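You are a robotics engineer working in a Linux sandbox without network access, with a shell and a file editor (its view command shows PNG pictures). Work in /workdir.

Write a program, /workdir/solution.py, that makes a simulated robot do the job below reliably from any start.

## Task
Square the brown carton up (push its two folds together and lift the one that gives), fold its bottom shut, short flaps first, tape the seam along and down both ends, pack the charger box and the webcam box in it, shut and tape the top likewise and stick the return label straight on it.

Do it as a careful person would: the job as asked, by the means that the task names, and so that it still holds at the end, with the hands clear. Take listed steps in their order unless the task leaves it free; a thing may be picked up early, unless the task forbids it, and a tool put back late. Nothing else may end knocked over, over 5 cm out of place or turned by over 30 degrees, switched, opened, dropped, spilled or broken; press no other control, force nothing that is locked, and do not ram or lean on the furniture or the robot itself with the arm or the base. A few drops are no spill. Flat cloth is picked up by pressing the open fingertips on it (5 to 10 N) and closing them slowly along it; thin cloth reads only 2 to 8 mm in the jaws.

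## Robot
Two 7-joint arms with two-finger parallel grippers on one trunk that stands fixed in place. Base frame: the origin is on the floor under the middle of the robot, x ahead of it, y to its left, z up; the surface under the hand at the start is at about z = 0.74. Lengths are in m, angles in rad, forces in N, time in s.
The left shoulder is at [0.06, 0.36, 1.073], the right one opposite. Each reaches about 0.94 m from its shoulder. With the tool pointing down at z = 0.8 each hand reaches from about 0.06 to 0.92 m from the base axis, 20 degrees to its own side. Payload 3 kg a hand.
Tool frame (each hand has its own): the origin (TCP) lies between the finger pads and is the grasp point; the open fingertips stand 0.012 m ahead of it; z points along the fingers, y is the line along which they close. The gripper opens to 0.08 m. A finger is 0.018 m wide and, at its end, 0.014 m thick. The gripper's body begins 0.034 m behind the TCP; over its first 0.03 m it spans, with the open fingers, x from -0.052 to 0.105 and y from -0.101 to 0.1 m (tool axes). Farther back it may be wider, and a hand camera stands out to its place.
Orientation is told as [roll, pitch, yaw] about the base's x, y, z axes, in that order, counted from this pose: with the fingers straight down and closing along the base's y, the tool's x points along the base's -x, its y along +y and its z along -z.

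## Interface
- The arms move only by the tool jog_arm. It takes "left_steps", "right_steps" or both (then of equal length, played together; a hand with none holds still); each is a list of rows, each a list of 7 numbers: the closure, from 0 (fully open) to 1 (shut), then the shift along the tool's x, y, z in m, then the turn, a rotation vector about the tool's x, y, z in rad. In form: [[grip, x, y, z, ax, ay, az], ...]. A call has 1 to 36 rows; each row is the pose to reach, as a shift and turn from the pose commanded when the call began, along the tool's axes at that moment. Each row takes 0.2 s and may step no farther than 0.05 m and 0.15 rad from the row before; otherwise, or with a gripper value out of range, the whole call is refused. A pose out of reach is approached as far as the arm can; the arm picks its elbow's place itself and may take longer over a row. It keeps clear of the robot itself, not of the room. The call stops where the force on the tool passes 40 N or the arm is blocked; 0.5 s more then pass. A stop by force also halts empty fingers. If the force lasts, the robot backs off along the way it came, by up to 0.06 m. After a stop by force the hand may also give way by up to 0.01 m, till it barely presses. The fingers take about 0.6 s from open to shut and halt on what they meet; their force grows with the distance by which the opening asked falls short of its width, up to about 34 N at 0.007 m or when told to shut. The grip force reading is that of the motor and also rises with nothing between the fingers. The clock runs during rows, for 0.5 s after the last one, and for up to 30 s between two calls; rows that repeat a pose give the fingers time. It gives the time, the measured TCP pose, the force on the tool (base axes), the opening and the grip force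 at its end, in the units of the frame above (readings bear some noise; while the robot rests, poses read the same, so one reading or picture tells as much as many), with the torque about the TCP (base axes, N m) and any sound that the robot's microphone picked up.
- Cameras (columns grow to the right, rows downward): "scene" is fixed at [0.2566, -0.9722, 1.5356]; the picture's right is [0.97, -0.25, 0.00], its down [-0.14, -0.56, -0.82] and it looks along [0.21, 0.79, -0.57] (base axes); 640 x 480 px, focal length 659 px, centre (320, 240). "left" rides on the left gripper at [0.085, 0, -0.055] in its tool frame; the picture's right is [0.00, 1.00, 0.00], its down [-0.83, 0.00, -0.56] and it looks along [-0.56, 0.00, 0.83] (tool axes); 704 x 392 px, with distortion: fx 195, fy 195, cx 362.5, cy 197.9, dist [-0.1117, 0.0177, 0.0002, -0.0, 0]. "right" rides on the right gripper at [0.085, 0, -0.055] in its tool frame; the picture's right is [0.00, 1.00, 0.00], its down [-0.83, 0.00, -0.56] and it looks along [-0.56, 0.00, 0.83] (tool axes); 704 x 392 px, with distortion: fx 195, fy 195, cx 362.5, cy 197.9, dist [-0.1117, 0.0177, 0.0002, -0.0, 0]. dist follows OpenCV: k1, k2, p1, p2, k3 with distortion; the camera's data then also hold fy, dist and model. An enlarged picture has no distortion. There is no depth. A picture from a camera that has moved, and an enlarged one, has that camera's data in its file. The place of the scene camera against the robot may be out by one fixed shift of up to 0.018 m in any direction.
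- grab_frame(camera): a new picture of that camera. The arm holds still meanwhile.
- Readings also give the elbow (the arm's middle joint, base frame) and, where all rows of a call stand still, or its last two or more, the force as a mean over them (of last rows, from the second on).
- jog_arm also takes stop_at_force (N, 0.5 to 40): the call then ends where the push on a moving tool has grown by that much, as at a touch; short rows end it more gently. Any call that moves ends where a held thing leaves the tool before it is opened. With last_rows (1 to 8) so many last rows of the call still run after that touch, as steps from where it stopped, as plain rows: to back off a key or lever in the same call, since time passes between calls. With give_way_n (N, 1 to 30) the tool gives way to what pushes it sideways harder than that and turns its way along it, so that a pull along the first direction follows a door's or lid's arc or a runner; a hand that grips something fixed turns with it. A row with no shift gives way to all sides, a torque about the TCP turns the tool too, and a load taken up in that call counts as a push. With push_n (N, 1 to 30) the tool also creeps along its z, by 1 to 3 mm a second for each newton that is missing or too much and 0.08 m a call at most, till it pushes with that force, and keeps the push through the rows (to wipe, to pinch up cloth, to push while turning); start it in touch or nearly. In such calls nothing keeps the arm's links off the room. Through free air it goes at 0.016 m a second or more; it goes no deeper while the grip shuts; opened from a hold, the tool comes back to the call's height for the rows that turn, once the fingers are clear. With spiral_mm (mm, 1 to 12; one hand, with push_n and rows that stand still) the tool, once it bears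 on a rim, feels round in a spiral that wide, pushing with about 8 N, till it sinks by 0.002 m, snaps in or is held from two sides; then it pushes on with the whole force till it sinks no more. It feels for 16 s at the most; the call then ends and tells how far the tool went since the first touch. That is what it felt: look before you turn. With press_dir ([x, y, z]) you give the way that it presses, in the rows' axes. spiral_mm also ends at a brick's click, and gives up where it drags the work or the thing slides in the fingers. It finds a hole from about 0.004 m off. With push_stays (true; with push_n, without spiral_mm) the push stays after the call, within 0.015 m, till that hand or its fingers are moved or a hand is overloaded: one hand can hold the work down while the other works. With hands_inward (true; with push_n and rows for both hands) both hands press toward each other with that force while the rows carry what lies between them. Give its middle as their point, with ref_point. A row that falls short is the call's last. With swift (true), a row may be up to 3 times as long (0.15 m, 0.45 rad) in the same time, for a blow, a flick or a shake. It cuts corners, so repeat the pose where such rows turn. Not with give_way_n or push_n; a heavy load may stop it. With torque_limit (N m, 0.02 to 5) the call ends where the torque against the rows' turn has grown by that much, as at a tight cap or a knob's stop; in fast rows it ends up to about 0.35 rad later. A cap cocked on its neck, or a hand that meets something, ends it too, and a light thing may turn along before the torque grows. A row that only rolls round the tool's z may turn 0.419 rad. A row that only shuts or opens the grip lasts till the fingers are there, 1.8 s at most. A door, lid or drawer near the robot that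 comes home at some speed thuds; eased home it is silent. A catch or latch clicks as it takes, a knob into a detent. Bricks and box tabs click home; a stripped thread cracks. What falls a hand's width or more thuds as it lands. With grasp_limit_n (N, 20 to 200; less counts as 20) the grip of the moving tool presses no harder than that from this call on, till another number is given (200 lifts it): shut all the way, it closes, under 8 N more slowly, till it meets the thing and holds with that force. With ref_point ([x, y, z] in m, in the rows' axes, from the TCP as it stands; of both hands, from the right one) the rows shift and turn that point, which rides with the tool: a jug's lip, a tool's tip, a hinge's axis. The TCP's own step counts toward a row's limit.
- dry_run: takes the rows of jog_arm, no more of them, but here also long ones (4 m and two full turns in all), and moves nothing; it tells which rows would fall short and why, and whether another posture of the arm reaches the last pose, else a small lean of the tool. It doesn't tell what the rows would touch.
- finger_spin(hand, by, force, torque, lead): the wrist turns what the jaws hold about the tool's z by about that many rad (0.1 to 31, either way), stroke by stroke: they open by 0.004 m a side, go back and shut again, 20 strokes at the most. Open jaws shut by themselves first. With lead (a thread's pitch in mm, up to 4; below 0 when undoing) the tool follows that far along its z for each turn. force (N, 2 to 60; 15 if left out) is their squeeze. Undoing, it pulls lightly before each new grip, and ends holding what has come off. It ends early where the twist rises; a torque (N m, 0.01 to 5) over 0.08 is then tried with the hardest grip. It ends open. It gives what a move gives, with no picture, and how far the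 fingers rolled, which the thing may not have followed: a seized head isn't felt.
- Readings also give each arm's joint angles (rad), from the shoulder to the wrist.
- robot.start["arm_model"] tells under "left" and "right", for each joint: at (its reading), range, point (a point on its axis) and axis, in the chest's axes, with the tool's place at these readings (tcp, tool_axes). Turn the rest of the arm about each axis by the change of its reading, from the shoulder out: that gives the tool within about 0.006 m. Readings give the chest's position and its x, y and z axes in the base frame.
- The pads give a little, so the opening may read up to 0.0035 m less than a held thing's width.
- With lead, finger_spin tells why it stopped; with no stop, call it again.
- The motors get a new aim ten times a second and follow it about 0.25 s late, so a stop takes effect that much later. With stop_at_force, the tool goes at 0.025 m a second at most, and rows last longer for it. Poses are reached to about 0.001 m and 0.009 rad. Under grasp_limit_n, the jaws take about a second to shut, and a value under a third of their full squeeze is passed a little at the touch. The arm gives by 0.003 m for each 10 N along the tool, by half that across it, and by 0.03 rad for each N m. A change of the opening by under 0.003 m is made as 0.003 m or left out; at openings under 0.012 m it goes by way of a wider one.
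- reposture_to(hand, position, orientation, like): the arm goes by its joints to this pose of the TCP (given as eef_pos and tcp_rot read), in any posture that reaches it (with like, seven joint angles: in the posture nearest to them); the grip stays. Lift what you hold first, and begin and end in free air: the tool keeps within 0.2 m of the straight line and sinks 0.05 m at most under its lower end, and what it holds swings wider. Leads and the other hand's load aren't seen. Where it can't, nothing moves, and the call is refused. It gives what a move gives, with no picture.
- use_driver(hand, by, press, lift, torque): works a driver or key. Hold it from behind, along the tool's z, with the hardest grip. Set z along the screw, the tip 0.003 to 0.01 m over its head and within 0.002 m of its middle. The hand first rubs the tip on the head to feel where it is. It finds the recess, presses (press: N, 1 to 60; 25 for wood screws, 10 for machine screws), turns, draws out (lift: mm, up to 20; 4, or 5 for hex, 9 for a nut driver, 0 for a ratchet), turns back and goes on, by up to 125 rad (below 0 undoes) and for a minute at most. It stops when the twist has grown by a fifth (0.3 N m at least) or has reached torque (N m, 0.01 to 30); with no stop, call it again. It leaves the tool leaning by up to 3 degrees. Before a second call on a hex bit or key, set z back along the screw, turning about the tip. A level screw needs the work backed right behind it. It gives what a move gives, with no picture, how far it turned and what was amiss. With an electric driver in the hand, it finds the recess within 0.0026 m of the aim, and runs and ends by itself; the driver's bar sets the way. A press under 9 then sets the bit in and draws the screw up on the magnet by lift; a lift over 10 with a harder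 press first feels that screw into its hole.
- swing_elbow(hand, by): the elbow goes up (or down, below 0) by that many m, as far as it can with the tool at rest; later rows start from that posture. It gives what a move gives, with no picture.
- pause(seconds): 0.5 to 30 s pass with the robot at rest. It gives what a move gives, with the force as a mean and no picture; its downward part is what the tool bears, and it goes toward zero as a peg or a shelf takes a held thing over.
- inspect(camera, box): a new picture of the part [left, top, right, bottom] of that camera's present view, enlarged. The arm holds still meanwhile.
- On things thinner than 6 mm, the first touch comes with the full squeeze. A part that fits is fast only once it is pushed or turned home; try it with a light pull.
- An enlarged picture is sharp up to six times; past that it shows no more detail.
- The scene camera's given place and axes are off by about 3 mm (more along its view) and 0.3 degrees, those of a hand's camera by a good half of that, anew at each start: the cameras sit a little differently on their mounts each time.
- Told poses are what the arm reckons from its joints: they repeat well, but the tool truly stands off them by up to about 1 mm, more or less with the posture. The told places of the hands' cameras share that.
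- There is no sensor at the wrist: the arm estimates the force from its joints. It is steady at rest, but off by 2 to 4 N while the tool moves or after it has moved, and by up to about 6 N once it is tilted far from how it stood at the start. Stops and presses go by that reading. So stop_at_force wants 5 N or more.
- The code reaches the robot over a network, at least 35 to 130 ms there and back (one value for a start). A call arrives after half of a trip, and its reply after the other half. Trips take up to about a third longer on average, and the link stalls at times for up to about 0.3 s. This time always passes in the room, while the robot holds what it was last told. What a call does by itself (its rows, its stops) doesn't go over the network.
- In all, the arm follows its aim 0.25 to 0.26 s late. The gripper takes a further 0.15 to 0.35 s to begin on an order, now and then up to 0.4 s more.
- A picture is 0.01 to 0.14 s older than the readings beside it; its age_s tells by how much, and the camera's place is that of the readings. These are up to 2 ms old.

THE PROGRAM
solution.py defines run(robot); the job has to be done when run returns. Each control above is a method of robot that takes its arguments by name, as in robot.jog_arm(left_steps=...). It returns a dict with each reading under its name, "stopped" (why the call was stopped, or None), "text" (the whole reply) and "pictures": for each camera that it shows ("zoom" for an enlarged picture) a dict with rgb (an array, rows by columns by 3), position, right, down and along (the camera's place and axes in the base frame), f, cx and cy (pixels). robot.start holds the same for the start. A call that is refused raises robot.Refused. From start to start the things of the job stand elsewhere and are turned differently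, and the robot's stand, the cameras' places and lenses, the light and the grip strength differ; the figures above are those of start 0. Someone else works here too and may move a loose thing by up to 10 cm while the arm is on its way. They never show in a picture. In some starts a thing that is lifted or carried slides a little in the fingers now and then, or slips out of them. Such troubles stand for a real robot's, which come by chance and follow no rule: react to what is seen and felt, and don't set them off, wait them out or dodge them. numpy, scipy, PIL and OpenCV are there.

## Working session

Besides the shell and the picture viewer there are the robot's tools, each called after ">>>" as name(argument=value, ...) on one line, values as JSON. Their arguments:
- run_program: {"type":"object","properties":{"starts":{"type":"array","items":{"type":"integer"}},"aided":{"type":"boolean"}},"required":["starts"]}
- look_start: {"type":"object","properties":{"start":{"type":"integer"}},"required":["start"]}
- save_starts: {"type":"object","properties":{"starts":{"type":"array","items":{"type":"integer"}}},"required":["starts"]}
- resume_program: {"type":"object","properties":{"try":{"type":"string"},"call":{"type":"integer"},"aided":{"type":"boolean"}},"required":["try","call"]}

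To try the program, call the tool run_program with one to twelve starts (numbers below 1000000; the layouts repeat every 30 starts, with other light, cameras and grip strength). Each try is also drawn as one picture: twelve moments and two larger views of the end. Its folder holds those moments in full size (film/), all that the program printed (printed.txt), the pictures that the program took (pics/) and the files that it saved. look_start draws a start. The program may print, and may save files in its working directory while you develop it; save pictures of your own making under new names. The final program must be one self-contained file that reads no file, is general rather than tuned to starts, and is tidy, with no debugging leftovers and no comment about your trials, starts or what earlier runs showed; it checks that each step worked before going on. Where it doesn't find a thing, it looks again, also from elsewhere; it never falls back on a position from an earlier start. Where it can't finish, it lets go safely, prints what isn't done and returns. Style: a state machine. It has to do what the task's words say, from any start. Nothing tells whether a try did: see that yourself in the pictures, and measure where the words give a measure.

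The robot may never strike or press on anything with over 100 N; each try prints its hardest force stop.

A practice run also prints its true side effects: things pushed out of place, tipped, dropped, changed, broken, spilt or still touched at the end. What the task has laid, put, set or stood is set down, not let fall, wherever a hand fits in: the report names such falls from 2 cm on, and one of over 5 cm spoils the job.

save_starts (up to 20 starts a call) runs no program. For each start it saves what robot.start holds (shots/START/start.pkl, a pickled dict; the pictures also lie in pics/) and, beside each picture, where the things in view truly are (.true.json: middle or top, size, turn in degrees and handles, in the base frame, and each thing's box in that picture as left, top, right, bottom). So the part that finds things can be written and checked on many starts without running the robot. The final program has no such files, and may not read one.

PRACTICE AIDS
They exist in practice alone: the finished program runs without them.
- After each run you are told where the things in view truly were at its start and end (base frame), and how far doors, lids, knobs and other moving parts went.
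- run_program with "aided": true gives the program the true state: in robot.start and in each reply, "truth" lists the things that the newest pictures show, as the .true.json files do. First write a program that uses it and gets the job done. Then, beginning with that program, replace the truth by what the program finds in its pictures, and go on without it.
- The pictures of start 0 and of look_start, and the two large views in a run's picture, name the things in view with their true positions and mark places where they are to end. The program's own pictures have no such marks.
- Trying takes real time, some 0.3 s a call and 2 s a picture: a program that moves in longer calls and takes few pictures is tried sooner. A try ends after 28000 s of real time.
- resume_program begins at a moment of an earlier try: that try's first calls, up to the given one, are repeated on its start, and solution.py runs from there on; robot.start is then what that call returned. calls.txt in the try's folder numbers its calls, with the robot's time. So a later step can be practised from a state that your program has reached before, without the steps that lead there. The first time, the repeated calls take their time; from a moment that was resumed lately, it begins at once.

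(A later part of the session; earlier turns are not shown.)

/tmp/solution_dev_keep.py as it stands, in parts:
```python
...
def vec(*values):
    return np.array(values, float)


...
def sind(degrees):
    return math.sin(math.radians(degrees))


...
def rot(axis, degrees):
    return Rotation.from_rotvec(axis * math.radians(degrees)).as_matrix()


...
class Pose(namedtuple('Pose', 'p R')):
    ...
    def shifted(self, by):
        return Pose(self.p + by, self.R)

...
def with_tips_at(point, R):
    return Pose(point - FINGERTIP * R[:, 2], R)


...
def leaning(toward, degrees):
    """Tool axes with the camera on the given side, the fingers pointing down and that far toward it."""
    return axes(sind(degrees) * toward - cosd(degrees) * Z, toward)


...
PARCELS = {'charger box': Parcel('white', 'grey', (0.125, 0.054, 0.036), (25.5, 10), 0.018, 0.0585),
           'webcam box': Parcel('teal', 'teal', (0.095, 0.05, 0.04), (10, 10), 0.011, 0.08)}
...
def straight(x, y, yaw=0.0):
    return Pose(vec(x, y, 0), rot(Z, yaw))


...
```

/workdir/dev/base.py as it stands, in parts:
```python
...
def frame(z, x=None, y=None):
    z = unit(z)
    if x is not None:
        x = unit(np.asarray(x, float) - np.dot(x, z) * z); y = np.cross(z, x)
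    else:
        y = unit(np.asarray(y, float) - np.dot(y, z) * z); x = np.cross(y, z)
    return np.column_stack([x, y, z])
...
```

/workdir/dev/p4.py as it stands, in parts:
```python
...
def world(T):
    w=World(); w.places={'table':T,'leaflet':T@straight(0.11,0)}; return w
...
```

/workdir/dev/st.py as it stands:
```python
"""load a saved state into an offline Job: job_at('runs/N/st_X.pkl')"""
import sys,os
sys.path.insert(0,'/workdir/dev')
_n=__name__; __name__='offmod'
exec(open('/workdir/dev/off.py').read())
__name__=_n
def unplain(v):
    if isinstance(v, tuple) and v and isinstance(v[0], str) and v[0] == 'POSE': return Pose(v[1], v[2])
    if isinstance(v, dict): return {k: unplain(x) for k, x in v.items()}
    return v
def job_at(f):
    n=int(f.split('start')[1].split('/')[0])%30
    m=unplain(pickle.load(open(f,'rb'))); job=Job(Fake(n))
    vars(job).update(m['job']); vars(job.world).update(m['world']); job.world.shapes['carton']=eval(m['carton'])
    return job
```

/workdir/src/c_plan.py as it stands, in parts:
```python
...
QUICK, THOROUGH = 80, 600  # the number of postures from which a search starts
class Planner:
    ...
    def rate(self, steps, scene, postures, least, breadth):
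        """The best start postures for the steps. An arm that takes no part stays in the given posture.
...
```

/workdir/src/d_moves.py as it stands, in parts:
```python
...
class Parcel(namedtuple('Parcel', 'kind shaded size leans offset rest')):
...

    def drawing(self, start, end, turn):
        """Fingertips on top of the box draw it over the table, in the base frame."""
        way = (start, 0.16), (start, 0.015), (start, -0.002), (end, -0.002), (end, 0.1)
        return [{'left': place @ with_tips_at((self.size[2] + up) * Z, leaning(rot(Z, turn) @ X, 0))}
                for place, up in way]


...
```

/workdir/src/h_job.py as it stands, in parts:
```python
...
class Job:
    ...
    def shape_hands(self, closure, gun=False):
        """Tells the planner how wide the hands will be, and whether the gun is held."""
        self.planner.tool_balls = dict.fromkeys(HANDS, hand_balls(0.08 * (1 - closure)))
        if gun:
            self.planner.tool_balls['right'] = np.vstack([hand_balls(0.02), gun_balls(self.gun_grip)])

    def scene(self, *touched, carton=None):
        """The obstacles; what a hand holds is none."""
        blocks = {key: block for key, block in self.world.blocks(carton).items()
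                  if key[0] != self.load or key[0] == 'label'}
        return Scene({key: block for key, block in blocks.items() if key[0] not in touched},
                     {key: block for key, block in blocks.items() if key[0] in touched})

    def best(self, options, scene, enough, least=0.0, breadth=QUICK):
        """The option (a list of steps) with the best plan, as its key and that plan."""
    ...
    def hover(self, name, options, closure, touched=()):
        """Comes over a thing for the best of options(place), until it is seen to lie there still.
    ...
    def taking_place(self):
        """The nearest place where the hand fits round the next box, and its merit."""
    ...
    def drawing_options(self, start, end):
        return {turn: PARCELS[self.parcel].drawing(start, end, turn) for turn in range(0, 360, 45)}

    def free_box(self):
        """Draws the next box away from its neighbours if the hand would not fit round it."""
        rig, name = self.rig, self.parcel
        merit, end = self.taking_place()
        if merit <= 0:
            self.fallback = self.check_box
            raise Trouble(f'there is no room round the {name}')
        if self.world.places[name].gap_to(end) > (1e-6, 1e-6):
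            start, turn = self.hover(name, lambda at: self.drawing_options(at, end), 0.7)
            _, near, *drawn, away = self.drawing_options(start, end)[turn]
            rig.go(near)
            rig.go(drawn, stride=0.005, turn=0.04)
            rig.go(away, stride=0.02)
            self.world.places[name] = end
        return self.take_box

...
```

```bash
cd /workdir; cat src/g_eyes.py; sed -n 1,132p src/b_arm.py | grep -n "def hand_balls" -A22; grep -n "class Block" -A32 src/a_geo.py
```

```text
# ---------------------------------------------------------------- what is known of the table

LOOKOUTS = [both(lambda side: Pose(vec(x, y + 0.23 * side, z), DOWN))
            for x, y, z in ((0.415, -0.15, 1.2), (0.47, -0.08, 1.17), (0.38, -0.22, 1.24))]


def straight(x, y, yaw=0.0):
    return Pose(vec(x, y, 0), rot(Z, yaw))


class World:
    """Where the things are, and what they look like at present."""

    def __init__(self):
        self.shapes = {'table': TABLE, 'leaflet': LEAFLET, 'carton': FLAT_CARTON, 'tape gun': GUN, 'label': LABEL,
                       **{name: parcel(box.kind, *box.size) for name, box in PARCELS.items()}}
        self.places = {}
        self.extras = {}
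        self.greys = {}
        self.views = {}

    @property
    def area(self):
        return Block.on(self.places['table'], (-0.3, -0.43, 0), (0.3, 0.43, 0))

    def outline(self, name):
        parts = self.shapes[name].parts(*self.extras[name]) if name in self.extras else self.shapes[name].usual_parts
        return self.places[name] @ np.vstack([faces for _, faces in parts])

    def classify(self, ignored=()):
        """Tells the colours of the newest views. Those of the ignored things do not count as anything else's."""
        for hand, view in self.views.items():
            if 'table' in self.places:
                view.on_table = view.silhouette(self.places['table'] @ TABLE_TOP) > 0
            else:
                self.greys[hand] = view.housing_colour()
            for name in ignored:
                if name in self.places:
                    view.on_table &= cv2.dilate(view.silhouette(self.outline(name)), np.ones((5, 5))) == 0
            self.greys[hand] = view.classify(self.greys[hand])

    def sight(self, name, shape, expected):
        """The best fit of a thing's shape in the newest views. A poorer match will do where it was expected.

        The carton may hide a box from one camera; then a good match in the other view counts.
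        """
        if name == 'table':
            self.classify()
            return locate(self.views.values(), shape, Block.on(spot(0, 0, 0), (0.1, -0.9, 0), (1.2, 0.7, 0)))
        self.classify(LOOKALIKES[name])
        if name == 'leaflet':
            expected = self.places['table'] @ straight(0.11, 0)
        sight = locate(self.views.values(), shape, self.area, expected)
        if expected and sight.place and sight.place.gap_to(expected)[0] < 0.012:
            sight = sight._replace(match=sight.match + 0.15)
        if name in PARCELS and sight.match < 0.55 and len(self.views) > 1:
            alone = max((locate([view], shape, self.area) for view in self.views.values()), key=lambda one: one.match)
            return alone if alone.match > 0.75 else sight
        return sight

    def spy(self, name, *forms):
        """Looks for a thing, which may have any of the forms (expected place, shape). Tells whether it was found."""
        best, shape = Sight(None, None, 0.0), None
        for expected, form in forms or [(self.places.get(name), self.shapes[name])]:
            sight = self.sight(name, form, expected)
            if sight.match > best.match:
                best, shape = sight, form
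            if best.match > 0.9:
                break
        if best.match < LEAST_MATCH.get(name, 0.55) + 0.15 * (len(forms) > 1):
            return False
        self.places[name], self.shapes[name], self.extras[name] = best.place, shape, best.extras
        return True

    def has_moved(self, name):
        """Whether the newest views clearly show a thing away from its known place."""
        sight = self.sight(name, self.shapes[name], self.places[name])
        return sight.match > 0.7 and sight.place.gap_to(self.places[name])[0] > 0.02

    def share(self, kind, faces):
        """The largest share of the faces that a view shows in those colours."""
        self.classify()
        return max((view.maps[kind][view.silhouette(faces) > 0] > 0).sum() / max(view.silhouette(faces).sum(), 100)
                   for view in self.views.values())

    def taped(self, top):
        """Whether each camera sees tape, warmer in colour than the card, on its half of the seam and its end wall."""
        way = [(y, top) for y in np.arange(0, 0.105, 0.02)] + [(END, top - down) for down in (0.01, 0.02, 0.03)]
        contrasts = []
        for hand, view in self.views.items():
            points = vec(*([(x, HANDS[hand] * y, z) for x in (-0.006, 0.006, -0.05, 0.05)] for y, z in way))
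            warmth = view.sample('warmth', self.places['carton'] @ points)
            contrasts.append(warmth[:, :2].min(1) - warmth[:, 2:].mean(1))
        return np.min(contrasts) > 0.35

    def label_on_lid(self):
        """How many degrees the label is turned against the carton; None if it is not on the lid."""
        carton = self.places['carton']
        self.classify()
        sight = locate(self.views.values(), STUCK_LABEL, Block.on(carton, (-SIDE, -END, 0), (SIDE, END, 0)))
        if sight.match > 0.4 and sight.place.gap_to(carton)[0] < SIDE:
            return wrap(sight.place.yaw - carton.yaw, 180)
        return None

    def expect_carton(self, place, shape):
        self.places['carton'], self.shapes['carton'] = place, shape
        self.extras.pop('carton', None)

    def blocks(self, carton=None):
        """The things as obstacles, by name; the carton may be thought of as having another (place, size)."""
        if 'table' not in self.places:
            return {('table', 0): Block.on(spot(0, 0, 0), (0.2, -1, -0.1), (1.2, 1, 0.1))}
        place, size = carton or (self.places.get('carton'), self.shapes['carton'].size)
        places, half = {**self.places, 'carton': place}, vec(*size)
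        extents = {'table': [((-0.275, -0.4, -0.1), (0.275, 0.4, 0))],
                   'carton': [(half * (-1, -1, 0), half)],
                   'tape gun': [((-0.06, -0.012, 0), (0.07, 0.012, 0.047)), ((0.18, -0.05, 0), (0.248, 0.01, 0.056))],
                   'label': [((-0.03, -0.06, 0), (0.085, 0.06, 0.076)), ((-0.057, -0.038, 0.07), (0, 0.038, 0.076))],
                   **{name: [(vec(*box.size) * (-0.5, -0.5, 0), vec(*box.size) * (0.5, 0.5, 1))]
                      for name, box in PARCELS.items()}}
        blocks = {(name, index): Block.on(places[name], low, high, 0.01)
                  for name, parts in extents.items() if places.get(name) for index, (low, high) in enumerate(parts)}
        if 'tape gun' in places:
            for turn in (0, 60, 120):
                blocks['tape gun', turn + 2] = Block.on(places['tape gun'] @ straight(*ROLL, turn),
                                                        (-0.053, -0.022, 0), (0.053, 0.022, 0.058), 0.01)
        if 'leaflet' in places:
            board = Pose(LEAFLET_TOP / 2, axes(LEAFLET_TOP, X))
            blocks['leaflet', 0] = Block(places['leaflet'] @ board, vec(0.003, 0.21, 0.152), 0.03)
        blocks['wall', 0] = Block.on(places['table'], (0.28, -2, -1), (1, 2, 2))
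        return blocks

    def room(self, place, half, name='carton'):
        """How far a thing of that half size would be, at a place, from the other things and the table's edges."""
        rim = place @ np.vstack([plate(-half[0], half[0], -half[1], half[1], z)[0] for z in (0.02, 0.002)])
        others = [block.clearance(rim, 0) for key, block in self.blocks().items() if key[0] not in ('table', name)]
        inset = (vec(0.275, 0.4) - np.abs(self.places['table'].inverse() @ rim)[:, :2]).min()
        return min(others), inset

    def slides(self, name, half, shifts):
        """The places, nearest first, to which a thing can slide by the shifts (x, y, yaw) without meeting another."""
        start = self.places[name]
        least = min(0.002, self.room(start, half, name)[0] - 0.001)
        for shift in sorted(shifts, key=lambda shift: math.hypot(shift[0], shift[1], shift[2] / 400)):
            place = start @ straight(*shift)
            if all(self.room(start.toward(place, share), half, name)[0] >= least for share in (0.25, 0.5, 0.75)):
                yield place


LOOKALIKES = {'leaflet': (), 'carton': ('leaflet',), 'tape gun': ('leaflet', 'carton'), 'label': ('leaflet',),
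              'charger box': ('leaflet', 'label'), 'webcam box': ('leaflet',)}
LEAST_MATCH = {'table': 0.35, 'leaflet': 0.4, 'tape gun': 0.5}
13:def hand_balls(width):
14-    fingers = [(0, side * (width / 2 + out), z, radius) for side in (-1, 1)
15-               for out, z, radius in ((0.006, 0.002, 0.0105), (0.012, -0.013, 0.012), (0.02, -0.028, 0.014))]
16-    return np.vstack([HAND_BALLS, fingers])
17-
18-
19-def twists(tool, points, directions):
20-    """How each joint moves and turns the tool; a turn counts as the way that it makes at 0.3 m."""
21-    return np.concatenate([np.cross(directions, tool[..., None, :] - points), 0.3 * directions], -1)
22-
23-
24-class Arm:
25-    """Kinematics of one arm. Joint angles come in arrays of any number of postures."""
26-
27-    def __init__(self, hand, start):
28-        model, chest = start['arm_model'][hand], vec(*start['chest position'])
29-        left, _, right = np.linalg.svd(np.transpose(model['tool_axes']))
30-        self.hand = hand
31-        self.at = vec(*model['at'])
32-        self.low, self.high = np.transpose(model['range'])
33-        self.points = chest + model['point']
34-        self.axes = np.array([unit(vec(*axis)) for axis in model['axis']])
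35-        self.tool = Pose(chest + model['tcp'], left @ right)
115:class Block(namedtuple('Block', 'pose half berth')):
116-    """A box that the arms keep clear of; berth is the distance that is comfortable for a hand."""
117-
118-    @classmethod
119-    def on(cls, place, low, high, berth=0.03):
120-        low, high = vec(*low), vec(*high)
121-        return cls(Pose(place @ ((low + high) / 2), place.R), (high - low) / 2, berth)
122-
123-    def clearance(self, centres, radii):
124-        out = np.abs((centres - self.pose.p) @ self.pose.R) - self.half
125-        return (np.linalg.norm(np.maximum(out, 0), axis=-1) + np.minimum(out.max(-1), 0) - radii).min(-1)
126-
```

```bash
cd /workdir; ls runs/092_start810018 | head -60; tail -30 runs/092_start810018/log.txt | cut -c1-200
```

```text
calls.txt
film
film.png
log.txt
look_006.pkl
look_016.pkl
look_038.pkl
look_064.pkl
look_084.pkl
look_103.pkl
look_113.pkl
look_130.pkl
look_145.pkl
look_152.pkl
look_166.pkl
look_170.pkl
look_172.pkl
look_174.pkl
look_185.pkl
look_187.pkl
look_197.pkl
look_270.pkl
look_281.pkl
look_296.pkl
look_319.pkl
look_327.pkl
look_344.pkl
look_350.pkl
look_360.pkl
look_370.pkl
look_379.pkl
look_388.pkl
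look_397.pkl
look_406.pkl
look_415.pkl
pics
printed.txt
solution.py
spy_007_tab.jpg
spy_017_car.jpg
spy_039_car.jpg
spy_065_car.jpg
spy_065_cha.jpg
spy_065_lab.jpg
spy_065_tap.jpg
spy_065_web.jpg
spy_085_car.jpg
spy_104_car.jpg
spy_104_cha.jpg
spy_104_lab.jpg
spy_104_tap.jpg
spy_104_web.jpg
spy_114_car.jpg
spy_131_car.jpg
spy_146_car.jpg
spy_153_car.jpg
spy_166_tap.jpg
spy_185_gun.jpg
spy_187_car.jpg
spy_197_car.jpg
  [407] spy charger box m=0.57 [0.288 0.151] 80.1 ex=[] moved [-1. -0.] 0.0
  [407] spy webcam box m=0.65 [0.436 0.235] -170.2 ex=[] moved [ 0. -1.] 0.8
  [407] CHECK share grey 0.0
[407] TROUBLE <run_path>.Trouble: the charger box is not in the carton
  [408] jog LR FL[0.2, 0.3, 0.2] FR[2.3, -0.8, 1.0] w 0.0734 0.0563  
[408] == free_box t=737.8
  place[taking_place] -0.36 (array([0.371, 0.187]), 80) 1.7s
[408] TROUBLE <run_path>.Trouble: there is no room round the charger box
  [409] jog LR FL[0.2, 0.4, 0.3] FR[2.4, -0.4, 0.9] w 0.0734 0.0563  
[409] == check_box t=740.2
  plan 0 0.98 right joint limit
  route 1.00 ['left', 'right']
  [410] rep left FL[1.1, -0.3, 1.2] FR[2.4, -0.3, 1.0] w 0.0734 0.0563  
  [411] rep left FL[0.9, -0.2, 0.7] FR[2.6, -0.3, 0.8] w 0.0734 0.0563  
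  [412] rep right FL[0.4, 0.3, 0.1] FR[0.2, -0.5, 1.2] w 0.0734 0.0563  
  [413] rep right FL[0.4, -0.3, 0.7] FR[0.9, -0.7, 1.9] w 0.0734 0.0563  
  [414] jog LR FL[1.0, 0.8, 0.4] FR[1.9, -0.2, 2.2] w 0.0734 0.0563  
  [416] spy carton m=1.12 [ 0.394 -0.035] -17.5 ex=[-44. -46.   3.   2.] moved [ 0. -0.] -0.0
  [416] spy tape gun m=0.95 [ 0.357 -0.481] 4.4 ex=[] moved [ 0. -0.] -0.3
  [416] spy label m=0.98 [0.598 0.183] -0.1 ex=[] moved [ 0. -1.] -0.4
  [416] spy charger box m=0.57 [0.289 0.151] 80.5 ex=[] moved [ 0. -0.] 0.4
  [416] spy webcam box m=0.65 [0.437 0.234] -170.7 ex=[] moved [-0.  0.] -0.6
  [416] CHECK share grey 0.0
[416] TROUBLE <run_path>.Trouble: the charger box is not in the carton
  [417] jog LR FL[0.7, -0.1, 0.7] FR[-0.6, -1.7, -2.1] w 0.0734 0.0563  
  route 1.00 ['left', 'right']
  [418] rep left FL[0.9, -0.6, 0.9] FR[0.3, -2.0, -1.9] w 0.0734 0.0563  
  [419] rep left FL[0.8, 0.6, 0.1] FR[1.6, 2.1, -0.7] w 0.0734 0.0563  
  [420] rep right FL[0.3, -0.5, -0.3] FR[0.3, 0.3, 1.0] w 0.0734 0.0563  
  [421] rep right FL[1.9, 0.1, -0.2] FR[0.6, -0.8, -0.3] w 0.0734 0.0563  
```

```bash
cd /workdir; ls runs/092_start810018/spy_37* runs/092_start810018/spy_38*; python dev/mont.py /tmp/m.png 1 1 runs/092_start810018/spy_380_cha.jpg; sed -n 1,12p src/b_arm.py; grep -n "def standing" -A25 src/f_see.py
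```

```text
runs/092_start810018/spy_371_car.jpg
runs/092_start810018/spy_371_cha.jpg
runs/092_start810018/spy_371_lab.jpg
runs/092_start810018/spy_371_tap.jpg
runs/092_start810018/spy_371_web.jpg
runs/092_start810018/spy_380_car.jpg
runs/092_start810018/spy_380_cha.jpg
runs/092_start810018/spy_380_lab.jpg
runs/092_start810018/spy_380_tap.jpg
runs/092_start810018/spy_380_web.jpg
runs/092_start810018/spy_389_car.jpg
runs/092_start810018/spy_389_cha.jpg
runs/092_start810018/spy_389_lab.jpg
runs/092_start810018/spy_389_tap.jpg
runs/092_start810018/spy_389_web.jpg

# ---------------------------------------------------------------- arms

# Balls (x, y, z, radius) that cover the hand and the last links, in the tool frame
HAND_BALLS = np.array(
    [(0, y, z, 0.03) for y in (-0.075, -0.038, 0, 0.038, 0.075) for z in (-0.064, -0.082)]
    + [(-0.036, 0, -0.07, 0.02), (-0.055, 0, -0.125, 0.028), (*HAND_CAMERA, 0.022), (0.05, 0, -0.085, 0.014),
       (0, -0.075, -0.128, 0.03)]
    + [(0, 0, z, 0.05) for z in (-0.13, -0.17, -0.21)] + [(0, 0, -0.26, 0.058)])
UPPER_ARM, LINKS, WRIST_ON, HAND = slice(0, 6), slice(7, 16), slice(13, None), slice(16, None)


290:def standing_carton(top, closed, near, far, left, right):
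291-    """The carton with its long flaps' creases at that height and its upper flaps folded in by these angles."""
292-    faces = [plate(-SIDE, SIDE, -END, END, 0)] if closed else []
293-    for out, along, angle, crease in ((-SIDE * X, END * Y, near, top), (SIDE * X, END * Y, far, top),
294-                                      (END * Y, SIDE * X, left, top - BOARD), (-END * Y, SIDE * X, right, top - BOARD)):
295-        hinge, span = out + crease * Z, along - 1.5 * BOARD * unit(along)
296-        edge = hinge + FLAP * (cosd(angle) * Z - sind(angle) * unit(out))
297-        faces += [quad(out - along, out + along, hinge + along, hinge - along),
298-                  quad(hinge - span, hinge + span, edge + span, edge - span)]
299-    return [('card', np.vstack(faces))]
300-
301-
302-def lying(angle):
303-    return Shape(lying_carton, range(-60, 61, 15), ((angle, 15),),
304-                 (TUBE / 2, END + 0.01 + WIDTH * cosd(angle), WIDTH * sind(angle) + 0.01))
305-
306-
307:def standing(upright, long, short):
308-    """The carton upright or bottom up, its upper flaps folded in by about these (angle, spread)."""
309-    crease = UPRIGHT if upright else BOTTOM_UP
310-    size = SIDE + FLAP * max(0, -sind(long[0])), END, crease + BOARD + FLAP * max(cosd(long[0]), cosd(short[0]))
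311-    return Shape(lambda *angles: standing_carton(crease, upright, *angles), range(-60, 61, 15),
312-                 (long, long, short, short), size)
313-
314-
315-UNFOLDED, SPREAD, SPRUNG, LEVEL, TAPED = (0, 6), (-52, 15), (53, 12), (88, 5), (90, 1)
316-
317-
318-def parcel(kind, length, width, height):
319-    top = plate(-length / 2, length / 2, -width / 2, width / 2, height)
320-    return Shape(rigid((kind, top if kind == 'white' else prism(top, height))), range(0, 180, 15))
321-
322-
323-TABLE_TOP = plate(-0.275, 0.275, -0.4, 0.4, 0)
324-TABLE = Shape(rigid(('grey', TABLE_TOP)), range(-70, 71, 10))
325-LEAFLET_TOP = vec(0.116, 0, 0.28)
326-LEAFLET = Shape(rigid(('paper', quad(-0.21 * Y, 0.21 * Y, 0.21 * Y + LEAFLET_TOP, -0.21 * Y + LEAFLET_TOP))),
327-                (-15, 0, 15))
328-FLAT_CARTON = Shape(rigid(('card', plate(-0.1265, 0.1265, -0.185, 0.185, 0.006))), range(-60, 61, 10), size=FLAT)
329-GUN = Shape(rigid(('roll', np.vstack([disc(*ROLL, z, 0.055) for z in (0.005, 0.03, 0.052)])),
330-                  *[('red', prism(plate(-0.058, 0.069, -0.01, 0.01, 0.045), 0.03)),
331-                    ('red', disc(*ROLL, 0.052, 0.037))] * 2), range(0, 360, 10))
332-HELD_GUN = [('tape', prism(disc(*ROLL, 0.053, 0.056), 0.048, 2)),
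```

View /tmp/m.png

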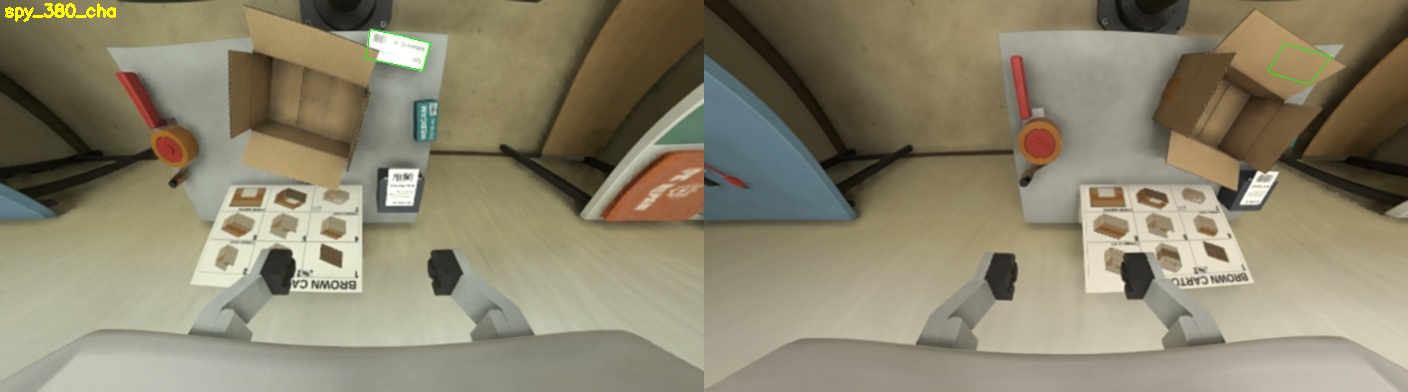

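```bash
cd /workdir; cat > /tmp/t5.py <<'E'
exec(open('/workdir/dev/st.py').read())
import time
job=job_at('runs/092_start810018/st_372_free_box.pkl')
name=job.parcel; start=job.world.places[name]
box=PARCELS[name]
def drawing(start,end,turn,off,lean):
    way = (start, 0.16), (start, 0.015), (start, -0.002), (end, -0.002), (end, 0.1)
    return [{'left': place @ with_tips_at(vec(off,0,box.size[2] + up), leaning(rot(Z, turn) @ X, lean))} for place, up in way]
for end in (start@straight(0.05,-0.075),start@straight(0.025,-0.05)):
    job.shape_hands(0.7); sc=job.scene(name)
    for off in (0,0.035,-0.035):
      for lean in (0,20,-20):
        out=[]
        for turn in range(0,360,45):
            p=job.planner.rate(drawing(start,end,turn,off,lean),sc,job.planner.parked,0,QUICK); out.append(round(p.merit,2))
        print(off,lean,out)
E
OMP_NUM_THREADS=1 python /tmp/t5.py
```

```text
0 0 [-1.0, -0.99, -1.0, -1.0, -1.0, -1.0, -1.0, -1.0]
0 20 [-1.0, -1.0, -1.0, -0.98, -0.99, -0.98, -1.0, -1.0]
0 -20 [np.float64(0.22), -0.08, -1.0, -1.0, -1.0, -1.0, -1.0, -0.98]
0.035 0 [-0.62, -0.57, -0.94, -0.69, -0.96, -0.57, -0.94, -0.69]
0.035 20 [-1.0, -0.97, -1.0, -0.59, -0.61, -0.61, -0.79, -1.0]
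0.035 -20 [-0.61, -0.61, -0.79, -1.0, -1.0, -0.94, -1.0, -0.59]
-0.035 0 [-1.0, -1.0, -1.0, -1.0, -1.0, -1.0, -1.0, -1.0]
-0.035 20 [-1.0, -1.0, -1.0, -1.0, -1.0, -1.0, -1.0, -1.0]
-0.035 -20 [-0.91, -0.94, -1.0, -1.0, -1.0, -1.0, -1.0, -1.0]
0 0 [-1.0, -0.99, -1.0, -1.0, -1.0, -1.0, -1.0, -1.0]
0 20 [-1.0, -1.0, -1.0, -0.98, -1.0, -0.98, -1.0, -1.0]
0 -20 [np.float64(0.23), -1.0, -1.0, -1.0, -1.0, -1.0, -1.0, -0.98]
0.035 0 [-0.62, np.float64(0.23), -0.97, -0.69, -0.98, -0.57, -0.97, -0.69]
0.035 20 [-1.0, -0.98, -1.0, np.float64(0.59), -0.25, -1.0, -0.86, -1.0]
0.035 -20 [np.float64(0.11), -1.0, -0.86, -1.0, -1.0, -0.94, -1.0, np.float64(0.49)]
-0.035 0 [-1.0, -1.0, -1.0, -1.0, -1.0, -1.0, -1.0, -1.0]
-0.035 20 [-1.0, -1.0, -1.0, -1.0, -1.0, -1.0, -1.0, -1.0]
-0.035 -20 [-0.96, -0.94, -1.0, -1.0, -1.0, -1.0, -1.0, -1.0]
```

```bash
cd /workdir; python - <<'E'
import sys; sys.path.insert(0,'dev'); from ed import *
sub('src/d_moves.py','''    def drawing(self, start, end, turn):
        """Fingertips on top of the box draw it over the table, in the base frame."""
        way = (start, 0.16), (start, 0.015), (start, -0.002), (end, -0.002), (end, 0.1)
        return [{'left': place @ with_tips_at((self.size[2] + up) * Z, leaning(rot(Z, turn) @ X, 0))}
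                for place, up in way]
''','''    def drawing(self, start, end, offset, lean, turn):
        """Fingertips on top of the box, that far off its middle, draw it over the table; in the base frame."""
        way = (start, 0.16), (start, 0.015), (start, -0.002), (end, -0.002), (end, 0.1)
        return [{'left': place @ with_tips_at(vec(offset, 0, self.size[2] + up), leaning(rot(Z, turn) @ X, lean))}
                for place, up in way]
''')
sub('src/h_job.py','''        return {turn: PARCELS[self.parcel].drawing(start, end, turn) for turn in range(0, 360, 45)}
''','''        ways = itertools.product((0, 0.03, -0.03), (0, -25, 25), range(0, 360, 45))
        return {way: PARCELS[self.parcel].drawing(start, end, *way) for way in ways}
''')
sub('src/h_job.py','''            start, turn = self.hover(name, lambda at: self.drawing_options(at, end), 0.7)
            _, near, *drawn, away = self.drawing_options(start, end)[turn]
''','''            start, way = self.hover(name, lambda at: self.drawing_options(at, end), 0.7)
            _, near, *drawn, away = self.drawing_options(start, end)[way]
''')
E
cat > /tmp/t6.py <<'E'
exec(open('/workdir/dev/st.py').read())
import time
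job=job_at('runs/092_start810018/st_372_free_box.pkl')
name=job.parcel; start=job.world.places[name]
t=time.time(); m,end=job.taking_place(); print(m,end.p,end.yaw,time.time()-t)
job.shape_hands(0.7)
t=time.time(); k,p=job.best(job.drawing_options(start,end),job.scene(name),0.75); print(k,p.merit,p.why,time.time()-t)
E
cat dev/st.py; python dev/make.py; OMP_NUM_THREADS=1 python /tmp/t6.py
```

```text
"""load a saved state into an offline Job: job_at('runs/N/st_X.pkl')"""
import sys,os
sys.path.insert(0,'/workdir/dev')
_n=__name__; __name__='offmod'
exec(open('/workdir/dev/off.py').read())
__name__=_n
def unplain(v):
    if isinstance(v, tuple) and v and isinstance(v[0], str) and v[0] == 'POSE': return Pose(v[1], v[2])
    if isinstance(v, dict): return {k: unplain(x) for k, x in v.items()}
    return v
def job_at(f):
    n=int(f.split('start')[1].split('/')[0])%30
    m=unplain(pickle.load(open(f,'rb'))); job=Job(Fake(n))
    vars(job).update(m['job']); vars(job.world).update(m['world']); job.world.shapes['carton']=eval(m['carton'])
    return job
0.31662011239292054 [0.32 0.2  0.74] 80.07926354484434 0.6616537570953369
(0.03, 25, 135) 0.6270090296457812 left ('carton', 0) 0.31906580924987793
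```

```bash
cd /workdir; python - <<'E'
import sys; sys.path.insert(0,'dev'); from ed import *
sub('src/d_moves.py','''        return [{'left': place @ with_tips_at(vec(offset, 0, self.size[2] + up), leaning(rot(Z, turn) @ X, lean))}
                for place, up in way]
''','''        tips = with_tips_at(vec(offset, 0, self.size[2] + 0.008 * sind(abs(lean))), leaning(rot(Z, turn) @ X, lean))
        return [{'left': place @ tips.shifted(up * Z)} for place, up in way]
''')
E
python dev/make.py from='runs/092_start810018/st_372_free_box.pkl'
```

```text
runs/092_start810018/st_372_free_box.pkl
```

>>> resume_program(try="runs/092_start810018", call=372)

```text
start 810018: the program ran to its end; ended at 1336 s after 364 calls; force stops 1, the hardest at 40 N; side effects: none; picture: runs/093_start810018/film.png
truly, at the start (base frame, m): brown carton middle [0.42, -0.055, 0.742], turned -90.0 degrees; charger box middle [0.329, 0.205, 0.758], turned -96.0 degrees; brown carton inside top [0.375, -0.055, 0.818], turned -90.0 degrees; webcam box middle [0.437, 0.236, 0.76], turned -172.0 degrees; return label middle [0.6, 0.185, 0.815], turned -90.0 degrees; carton leaflet middle [0.709, -0.13, 0.882], turned -90.0 degrees; brown carton back top flap middle [0.509, -0.205, 0.751], turned to 0.0 degrees (shut 90.0, open 0.0); brown carton right top flap middle [0.505, -0.24, 0.744], turned to -0.0 degrees (shut 90.0, open 0.0); brown carton front top flap middle [0.509, -0.055, 0.742], turned to 0.0 degrees (shut 90.0, open 0.0); brown carton back wall middle [0.42, -0.205, 0.751], turned to 178.0 degrees (shut 90.0, open 0.0); brown carton left top flap middle [0.505, -0.02, 0.748], turned to 0.0 degrees (shut 90.0, open 0.0); brown carton right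 wall middle [0.42, -0.24, 0.744], turned to 2.0 degrees (shut 90.0, open 0.0); brown carton left wall middle [0.42, -0.02, 0.748], turned to 2.0 degrees (shut 90.0, open 0.0); label feeder middle [0.626, 0.185, 0.777], turned -90.0 degrees; brown carton back bottom flap middle [0.331, -0.205, 0.751], turned to 0.0 degrees (shut 90.0, open 0.0); red tape gun middle [0.454, -0.426, 0.769], turned 2.0 degrees
truly, at the end (base frame, m): return label middle [0.426, -0.046, 0.845], turned 166.0 degrees; red tape gun middle [0.452, -0.423, 0.769], turned 4.0 degrees
truly, parts that move: brown carton back top flap turns from 90 (shut) to 0 (open) degrees: 0 at the start, -88.3 to 90.4 on the way, 90.1 at the end; brown carton right top flap turns from 90 (shut) to 0 (open) degrees: -0 at the start, -0.4 to 152.3 on the way, 92 at the end; brown carton front top flap turns from 90 (shut) to 0 (open) degrees: 0 at the start, -88.3 to 90.3 on the way, 90.1 at the end; brown carton back wall turns from 90 (shut) to 0 (open) degrees: 178 at the start, 45.9 to 178 on the way, 92.5 at the end; brown carton left top flap turns from 90 (shut) to 0 (open) degrees: 0 at the start, -0.2 to 147.7 on the way, 89.8 at the end; brown carton right wall turns from 90 (shut) to 0 (open) degrees: 2 at the start, 2 to 134.1 on the way, 87.5 at the end; brown carton left wall turns from 90 (shut) to 0 (open) degrees: 2 at the start, 2 to 134.1 on the way, 87.5 at the end; brown carton back bottom flap turns from 90 (shut) to 0 (open) degrees: 0 at the start, -1.9 to 90.5 on the way, 90 at the end
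421 STOP stopped in row 6 (left hand): the held thing left the tool; the comman
stow_box: a move was stopped: stopped in row 6 (left hand): the held thing left the tool; the commanded pose is now the measured one
@ 421 check_box: the webcam box is not in the carton
@ 430 take_box: the arms have no room (no way)
@ 450 check_box: the webcam box is not in the carton
@ 458 524 STOP stopped in row 4 (right hand): the force on the tool passed its limit 
fold_long: a move was stopped: stopped in row 4 (right hand): the force on the tool passed its limit at 40 N (the readings are from after the stop); the commanded pose is now the measured one
@ 524 Done.
end 736 check_label 400s
```

```bash
cd /workdir; grep -v "route\|rep \|plan " runs/093_start810018/log.txt | sed -n 1,175p | cut -c1-170 | grep -v "jog L \|jog LR FL.*0.0734" | head -150
```

```text
[372] == free_box t=693.5
  place[taking_place] 0.32 (array([0.321, 0.197]), 80) 0.7s
  [379] spy charger box m=1.01 [0.288 0.149] 78.9 ex=[] moved [-3. -1.] -1.2
[382] == take_box t=711.2
  [387] spy charger box m=1.03 [0.322 0.194] 80.7 ex=[] moved [-3. -1.] 0.6
[392] == stow_box t=726.1
  [395] spy carton m=1.12 [ 0.396 -0.033] -19.8 ex=[-59. -47.  17.  -1.] moved [1. 2.] -2.2
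  [395] CHECK has_moved carton False
[399] == check_box t=740.7
  [406] jog LR FL[1.8, 1.0, 0.9] FR[0.2, -0.3, -0.7] w 0.0719 0.0563  
  [408] spy carton m=1.05 [ 0.394 -0.034] -17.9 ex=[-44. -47.   3.   1.] moved [-1.  1.] -0.3
  [408] spy tape gun m=0.95 [ 0.358 -0.481] 4.6 ex=[] moved [ 0. -0.] 0.1
  [408] spy label m=0.99 [0.597 0.184] -0.2 ex=[] moved [-0.  1.] -0.7
  [408] spy charger box m=0.69 [ 0.396 -0.036] -17.8 ex=[] moved [-215. -110.] -98.5
  [408] spy webcam box m=0.65 [0.437 0.234] -172.3 ex=[] moved [-1. -0.] 0.1
  [408] CHECK share grey 0.2251371742112483
[408] == free_box t=750.2
  place[taking_place] 0.42 (array([0.437, 0.234]), -172) 0.1s
[408] == take_box t=750.2
  [415] spy webcam box m=1.02 [0.436 0.234] -172.8 ex=[] moved [1. 0.] -0.5
[420] == stow_box t=768.8
[421] TROUBLE <run_path>.Trouble: a move was stopped: stopped in row 6 (left hand): the held thing left the tool; the commanded pose is now the measured one
  [423] jog LR FL[1.1, 0.6, -1.5] FR[-0.1, 0.8, -1.8] w 0.056 0.0563  
[423] == check_box t=775.0
  [428] jog LR FL[1.6, 0.5, 0.5] FR[2.0, 0.8, 0.2] w 0.056 0.0563  
  [430] spy carton m=1.05 [ 0.395 -0.034] -18.1 ex=[-45. -46.   3.   1.] moved [ 1. -0.] -0.2
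  [430] spy tape gun m=0.95 [ 0.357 -0.481] 4.3 ex=[] moved [-0.  1.] -0.3
  [430] spy label m=0.97 [0.599 0.183] 1.3 ex=[] moved [ 1. -1.] 1.5
  [430] spy webcam box m=0.85 [0.42  0.125] 177.2 ex=[] moved [ 29. 106.] -9.9
  [430] CHECK share teal 0.0
[430] TROUBLE <run_path>.Trouble: the webcam box is not in the carton
  [431] jog LR FL[1.5, 0.2, -0.2] FR[-0.6, 0.2, -2.5] w 0.056 0.0563  
[431] == free_box t=783.6
  place[taking_place] 0.78 (array([0.422, 0.175]), -163) 0.2s
  [440] spy webcam box m=1.02 [0.42  0.128] 177.0 ex=[] moved [-0. -2.] -0.3
[443] == take_box t=802.8
  [450] spy webcam box m=1.06 [0.422 0.173] -165.3 ex=[] moved [1. 2.] -2.5
[450] TROUBLE <run_path>.Trouble: the arms have no room (no way)
  [451] jog LR FL[1.0, 0.8, -0.4] FR[0.4, 1.1, 0.8] w 0.0737 0.0563  
[451] == check_box t=815.1
  [456] jog LR FL[1.5, -0.2, 1.0] FR[0.4, -0.3, 1.5] w 0.0737 0.0563  
  [458] spy carton m=1.05 [ 0.393 -0.034] -17.7 ex=[-43. -49.   3.   2.] moved [-2. -1.] 0.4
  [458] spy tape gun m=0.95 [ 0.358 -0.482] 4.8 ex=[] moved [ 0. -1.] 0.5
  [458] spy label m=0.97 [0.598 0.183] 0.7 ex=[] moved [-1.  0.] -0.6
  [458] spy webcam box m=0.89 [0.421 0.173] 14.7 ex=[] moved [ 0. -1.] 180.0
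  [458] CHECK share teal 0.0
[458] TROUBLE <run_path>.Trouble: the webcam box is not in the carton
  [459] jog LR FL[1.9, 0.2, -0.4] FR[1.5, 1.3, -2.2] w 0.0737 0.0563  
[459] == free_box t=824.5
  place[taking_place] 0.83 (array([0.415, 0.198]), 15) 0.1s
  [468] spy webcam box m=0.93 [0.422 0.176] 15.5 ex=[] moved [2. 2.] 0.8
[471] == take_box t=841.4
  [478] spy webcam box m=1.05 [0.414 0.195] 13.8 ex=[] moved [-2. -3.] -0.9
[483] == stow_box t=860.0
  [485] spy carton m=1.12 [ 0.397 -0.036] -19.9 ex=[-58. -45.  33.  -1.] moved [4. 0.] -2.2
  [485] CHECK has_moved carton False
[489] == check_box t=871.5
  [494] jog LR FL[1.5, 0.6, 1.3] FR[0.7, -1.6, -1.8] w 0.0716 0.0563  
  [496] spy carton m=1.03 [ 0.393 -0.034] -17.6 ex=[-42. -49.   3.   2.] moved [-0.  1.] 0.0
  [496] spy tape gun m=0.95 [ 0.358 -0.481] 4.0 ex=[] moved [-0.  1.] -0.8
  [496] spy label m=0.98 [0.598 0.183] -0.1 ex=[] moved [0. 0.] -0.8
  [496] spy webcam box m=0.85 [ 0.402 -0.05 ] 162.7 ex=[] moved [ -70. -235.] 149.0
  [496] CHECK share teal 0.22164614387556708
[496] == fold_short t=877.1
  [501] jog LR FL[2.0, 1.1, 1.0] FR[0.5, 0.2, -0.9] w 0.0716 0.0563  
  [502] jog LR FL[2.0, 1.1, 1.2] FR[0.6, 0.2, -0.9] w 0.0798 0.08  
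  [504] spy carton m=0.95 [ 0.397 -0.035] -18.1 ex=[-49. -32.   0.   6.] moved [4. 0.] -0.5
  [505] jog LR FL[1.2, 0.1, -0.2] FR[-0.7, -0.2, 0.5] w 0.0798 0.08  
  [506] jog LR FL[2.3, -1.9, 4.8] FR[1.3, -0.4, 5.1] w 0.08 0.08  
  [507] pau  FL[2.5, -2.0, 4.4] FR[1.5, -1.2, 4.7] w 0.08 0.08  
  [508] jog LR FL[1.2, 0.2, 2.1] FR[-0.5, 1.6, 0.5] w 0.0798 0.08  
  [509] jog LR FL[1.5, 0.5, 1.0] FR[0.3, -0.9, 1.5] w 0.0798 0.08  
[509] == fold_long t=915.5
  [518] jog LR FL[-0.1, -0.4, 0.0] FR[1.9, 0.4, -0.4] w 0.0798 0.08  
  [519] jog LR FL[-0.1, -0.3, 0.0] FR[2.0, 0.6, -0.3] w 0.0 0.0  
  [521] spy carton m=1.03 [ 0.399 -0.034] -18.0 ex=[-52. -53.  88.  88.] moved [2. 1.] 0.2
  [522] jog LR FL[0.1, 1.6, -0.5] FR[2.7, 0.0, -0.7] w 0.0 0.0  
  [523] jog LR FL[2.1, 0.8, 6.1] FR[1.2, 1.3, 5.8] w 0.0 0.0  
  [524] jog LR FL[0.8, 2.5, 7.8] FR[-1.1, 2.8, 6.6] w 0.0 0.0096  stopped in row 4 (right hand): the force on the tool passed its limit at 40 N (the readings are from aft
[524] TROUBLE <run_path>.Trouble: a move was stopped: stopped in row 4 (right hand): the force on the tool passed its limit at 40 N (the readings are from after the stop)
  [526] jog R FL[0.7, -3.9, 4.5] FR[0.9, 1.1, 4.6] w 0.0563 0.0557  
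  [527] jog LR FL[0.6, 0.3, -0.7] FR[0.3, 0.9, -0.8] w 0.0557 0.056  
[527] == fold_long t=950.9
  [533] jog LR FL[0.3, 1.2, -1.4] FR[2.0, -0.1, 0.1] w 0.0557 0.056  
  [534] jog LR FL[1.7, 0.4, 0.3] FR[2.0, -0.1, 0.2] w 0.0 0.0  
  [536] spy carton m=1.01 [ 0.395 -0.04 ] -12.3 ex=[-47. -49.  89.  88.] moved [-2. -7.] 5.6
  [537] jog LR FL[1.2, -0.2, -0.8] FR[0.8, -0.2, -1.4] w 0.0 0.0  
  [538] jog LR FL[1.7, -0.5, 2.8] FR[-1.4, 1.6, 2.0] w 0.0 0.0  
  [539] jog LR FL[-5.3, 4.5, 11.6] FR[3.2, -4.5, 15.1] w 0.0 0.0  
  [540] pau  FL[-5.1, 4.3, 11.6] FR[3.2, -4.6, 15.0] w 0.0 0.0  
  [541] jog LR FL[2.1, 1.5, -1.1] FR[2.0, 0.8, 0.8] w 0.0 0.0  
  [543] spy carton m=1.11 [ 0.394 -0.04 ] -13.0 ex=[57. 56. 89. 89.] moved [-0.  0.] -0.7
[543] == take_gun t=987.0
  [553] jog R FL[1.0, -0.5, 1.1] FR[1.7, -1.3, -2.1] w 0.0 0.0  
  [554] jog R FL[1.1, -0.6, 1.1] FR[1.6, -1.4, -2.1] w 0.0 0.0563  
  [555] spy tape gun m=0.92 [ 0.361 -0.48 ] 6.0 ex=[] moved [4. 0.] 2.0
  [556] jog R FL[0.8, -1.2, 1.4] FR[1.5, 0.3, 2.2] w 0.0 0.0563  
  [557] jog R FL[0.9, 1.3, 0.9] FR[2.1, -0.1, 1.0] w 0.0 0.0563  
  [558] jog R FL[1.0, 1.4, 0.9] FR[2.9, 0.1, -0.6] w 0.0 0.022  
  grip force 34.3 0.022
  [559] CHECK share handle 0.8700249611824131
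  [560] jog R FL[1.3, 1.3, 0.4] FR[1.5, -0.9, -5.0] w 0.0 0.022  
  [561] CHECK share handle 0.8683922213092303
  [562] jog R FL[0.4, 0.3, 1.4] FR[1.7, -0.7, -4.0] w 0.0 0.022  
  [563] CHECK share handle 0.874174378957623
[563] == check_grip t=1018.8
  [570] jog LR FL[1.7, 1.5, 1.4] FR[-0.9, -1.9, -2.6] w 0.0 0.022  
  [572] held gun m=0.80 roller [1. 0. 3.] c [93. 18. 30.] h [ 1.  0. 28.]
  [573] jog LR FL[1.0, 0.2, 1.6] FR[-0.8, -3.1, -0.6] w 0.08 0.022  
  [574] spy carton m=1.04 [ 0.393 -0.038] -12.4 ex=[55. 58. 88. 88.] moved [-2.  2.] 0.6
[574] == tape t=1038.1
  [582] jog LR FL[1.5, 1.0, 1.9] FR[0.2, -2.9, -2.1] w 0.08 0.022  
  [584] spy carton m=1.10 [ 0.396 -0.046] -13.4 ex=[55. 56. 88. 88.] moved [ 5. -7.] -1.0
  [587] jog R FL[1.7, -0.2, 14.1] FR[-0.8, -2.3, -2.4] w 0.0516 0.022  
@ 138.0 -42.0 3 [-2.4 -2.4]
  [588] jog R FL[1.6, -0.3, 14.1] FR[-1.2, -2.5, -4.8] w 0.0516 0.022  
@ 129.0 -42.0 3 [-0.3 -2.4]
  [589] jog R FL[1.5, -0.4, 14.2] FR[-2.1, -3.2, -3.6] w 0.0516 0.022  
@ 128.0 -42.0 3 [-1.2 -1.2]
```

View /workdir/runs/093_start810018/film.png

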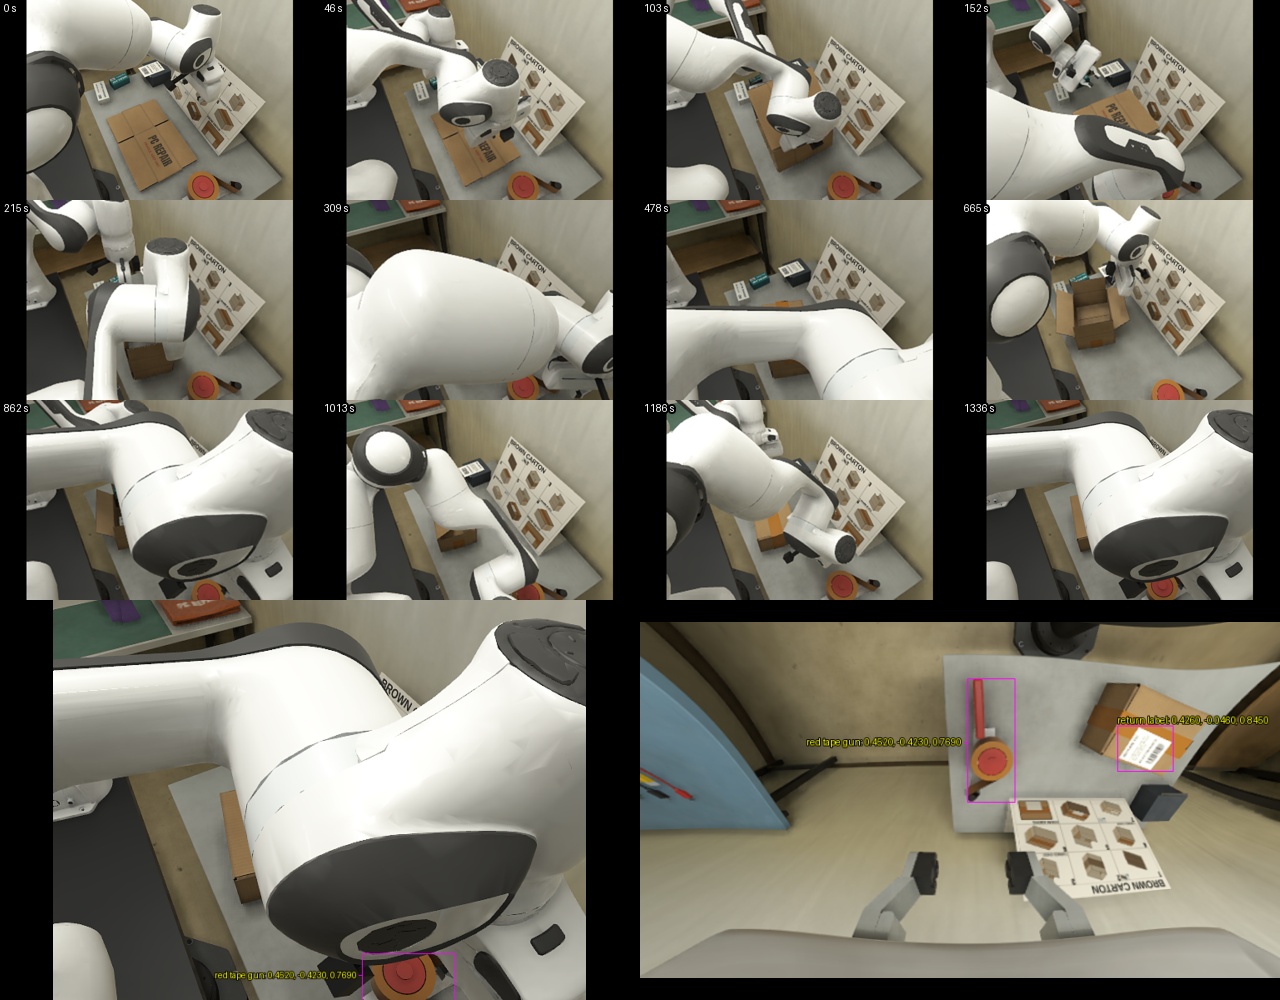

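```bash
cd /workdir; cat dev/make.py; cat dev/exp.py | head -30; sed -n '/== fold_long t=915/,/== take_gun/p' runs/093_start810018/log.txt | grep "plan\|==" | cut -c1-150; grep -n "^52[2-4]" runs/093_start810018/calls.txt | cut -c1-200
```

```text
"""make.py [final] [until=state] [from=runs/x/st_..pkl] [truth] [x=dev/exp.py]"""
import sys,glob,pickle,base64
a=dict((x.split('=')+[''])[:2] for x in sys.argv[1:])
s=''.join(open(f).read() for f in sorted(glob.glob('/workdir/src/*.py')))
if 'final' not in a:
    b=lambda d:f"__import__('pickle').loads(__import__('base64').b64decode({base64.b64encode(d)!r}))"
    s+=f"\nTRUTH={'truth' in a}\nUNTIL={a.get('until')!r}\nSTATES={open('/workdir/dev/states.txt').read().split()!r}\n"
    if 'from' in a:
        f=glob.glob(a['from'])[0]; print(f)
        s+=f"RESUME={b(open(f,'rb').read())}\nARM_MODEL={pickle.load(open('/workdir/shots/16/start.pkl','rb'))['arm_model']!r}\n"
    else: s+="RESUME=None\n"
    s+=open('/workdir/dev/hook.py').read()
    if 'x' in a: s+='\n'+open(a['x']).read()
compile(s,'solution.py','exec'); open(a.get('out','/workdir/solution.py'),'w').write(s)
def experiment(job):
    rig = job.rig; place = job.world.places['carton']; arm = job.planner.arms['left']
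    first, aside, last = (place @ p for p in holding(job.top))
    def say(tag, rep=None):
        print(tag, np.round(rig.postures['left'], 2), np.round(rig.pose('left').p, 3), np.round(rig.readings['left_elbow'], 2))
        if rep: print('    ', [l[:330] for l in rep['text'].splitlines() if not re.match(r'(left|right|chest|clock)[_ :]', l)])
    def rows(*poses): return [rig.row('left', s['left']) for s in subdivide([rig.aim, *({'left': p} for p in poses)], 0.03, 0.12)]
    def repose(pose, like):
        try:
            rep = rig.call('reposture_to', hand='left', position=pose.p.tolist(), like=list(like), orientation=Rotation.from_matrix(pose.R @ DOWN).as_euler('xyz').tolist()); rig.aim['left'] = pose; say('repose ok')
        except rig.robot.Refused as e: print('refused', str(e)[:400])
    say('start'); print(first.p)
    say('dry', rig.robot.dry_run(left_steps=rows(first.shifted(0.08 * Z), first.shifted(0.05 * Z))))
    repose(aside, [-0.482, -1.316, 1.548, 2.181, 1.348, 1.444, 1.899])
    rep = rig.call('jog_arm', left_steps=rows(first.shifted(0.08 * Z), first.shifted(0.05 * Z))); say('jog', rep); rig.aim['left'] = first.shifted(0.05 * Z)
    rep = rig.call('jog_arm', left_steps=rows(first.shifted(0.08 * Z), aside)); say('back', rep); rig.aim['left'] = aside
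    for by in (-0.05, -0.05):
        try: say(f'swing {by}', rig.call('swing_elbow', hand='left', by=by))
        except rig.robot.Refused as e: print('refused', str(e)[:300])
        say('dry', rig.robot.dry_run(left_steps=rows(first.shifted(0.08 * Z), first.shifted(0.05 * Z))))
    for by in (0.1, 0.05):
        try: say(f'swing {by}', rig.call('swing_elbow', hand='left', by=by))
        except rig.robot.Refused as e: print('refused', str(e)[:300])
        say('dry', rig.robot.dry_run(left_steps=rows(first.shifted(0.08 * Z), first.shifted(0.05 * Z))))
    print('right', rig.postures['right'], rig.readings['right_elbow'])
[509] == fold_long t=915.5
  plan right 0.55 left ('leaflet', 0)
[527] == fold_long t=950.9
  plan right 0.50 left ('leaflet', 0)
[543] == take_gun t=987.0
522:522 935.7 s jog_arm
523:523 941.5 s jog_arm
524:524 943.2 s jog_arm
```

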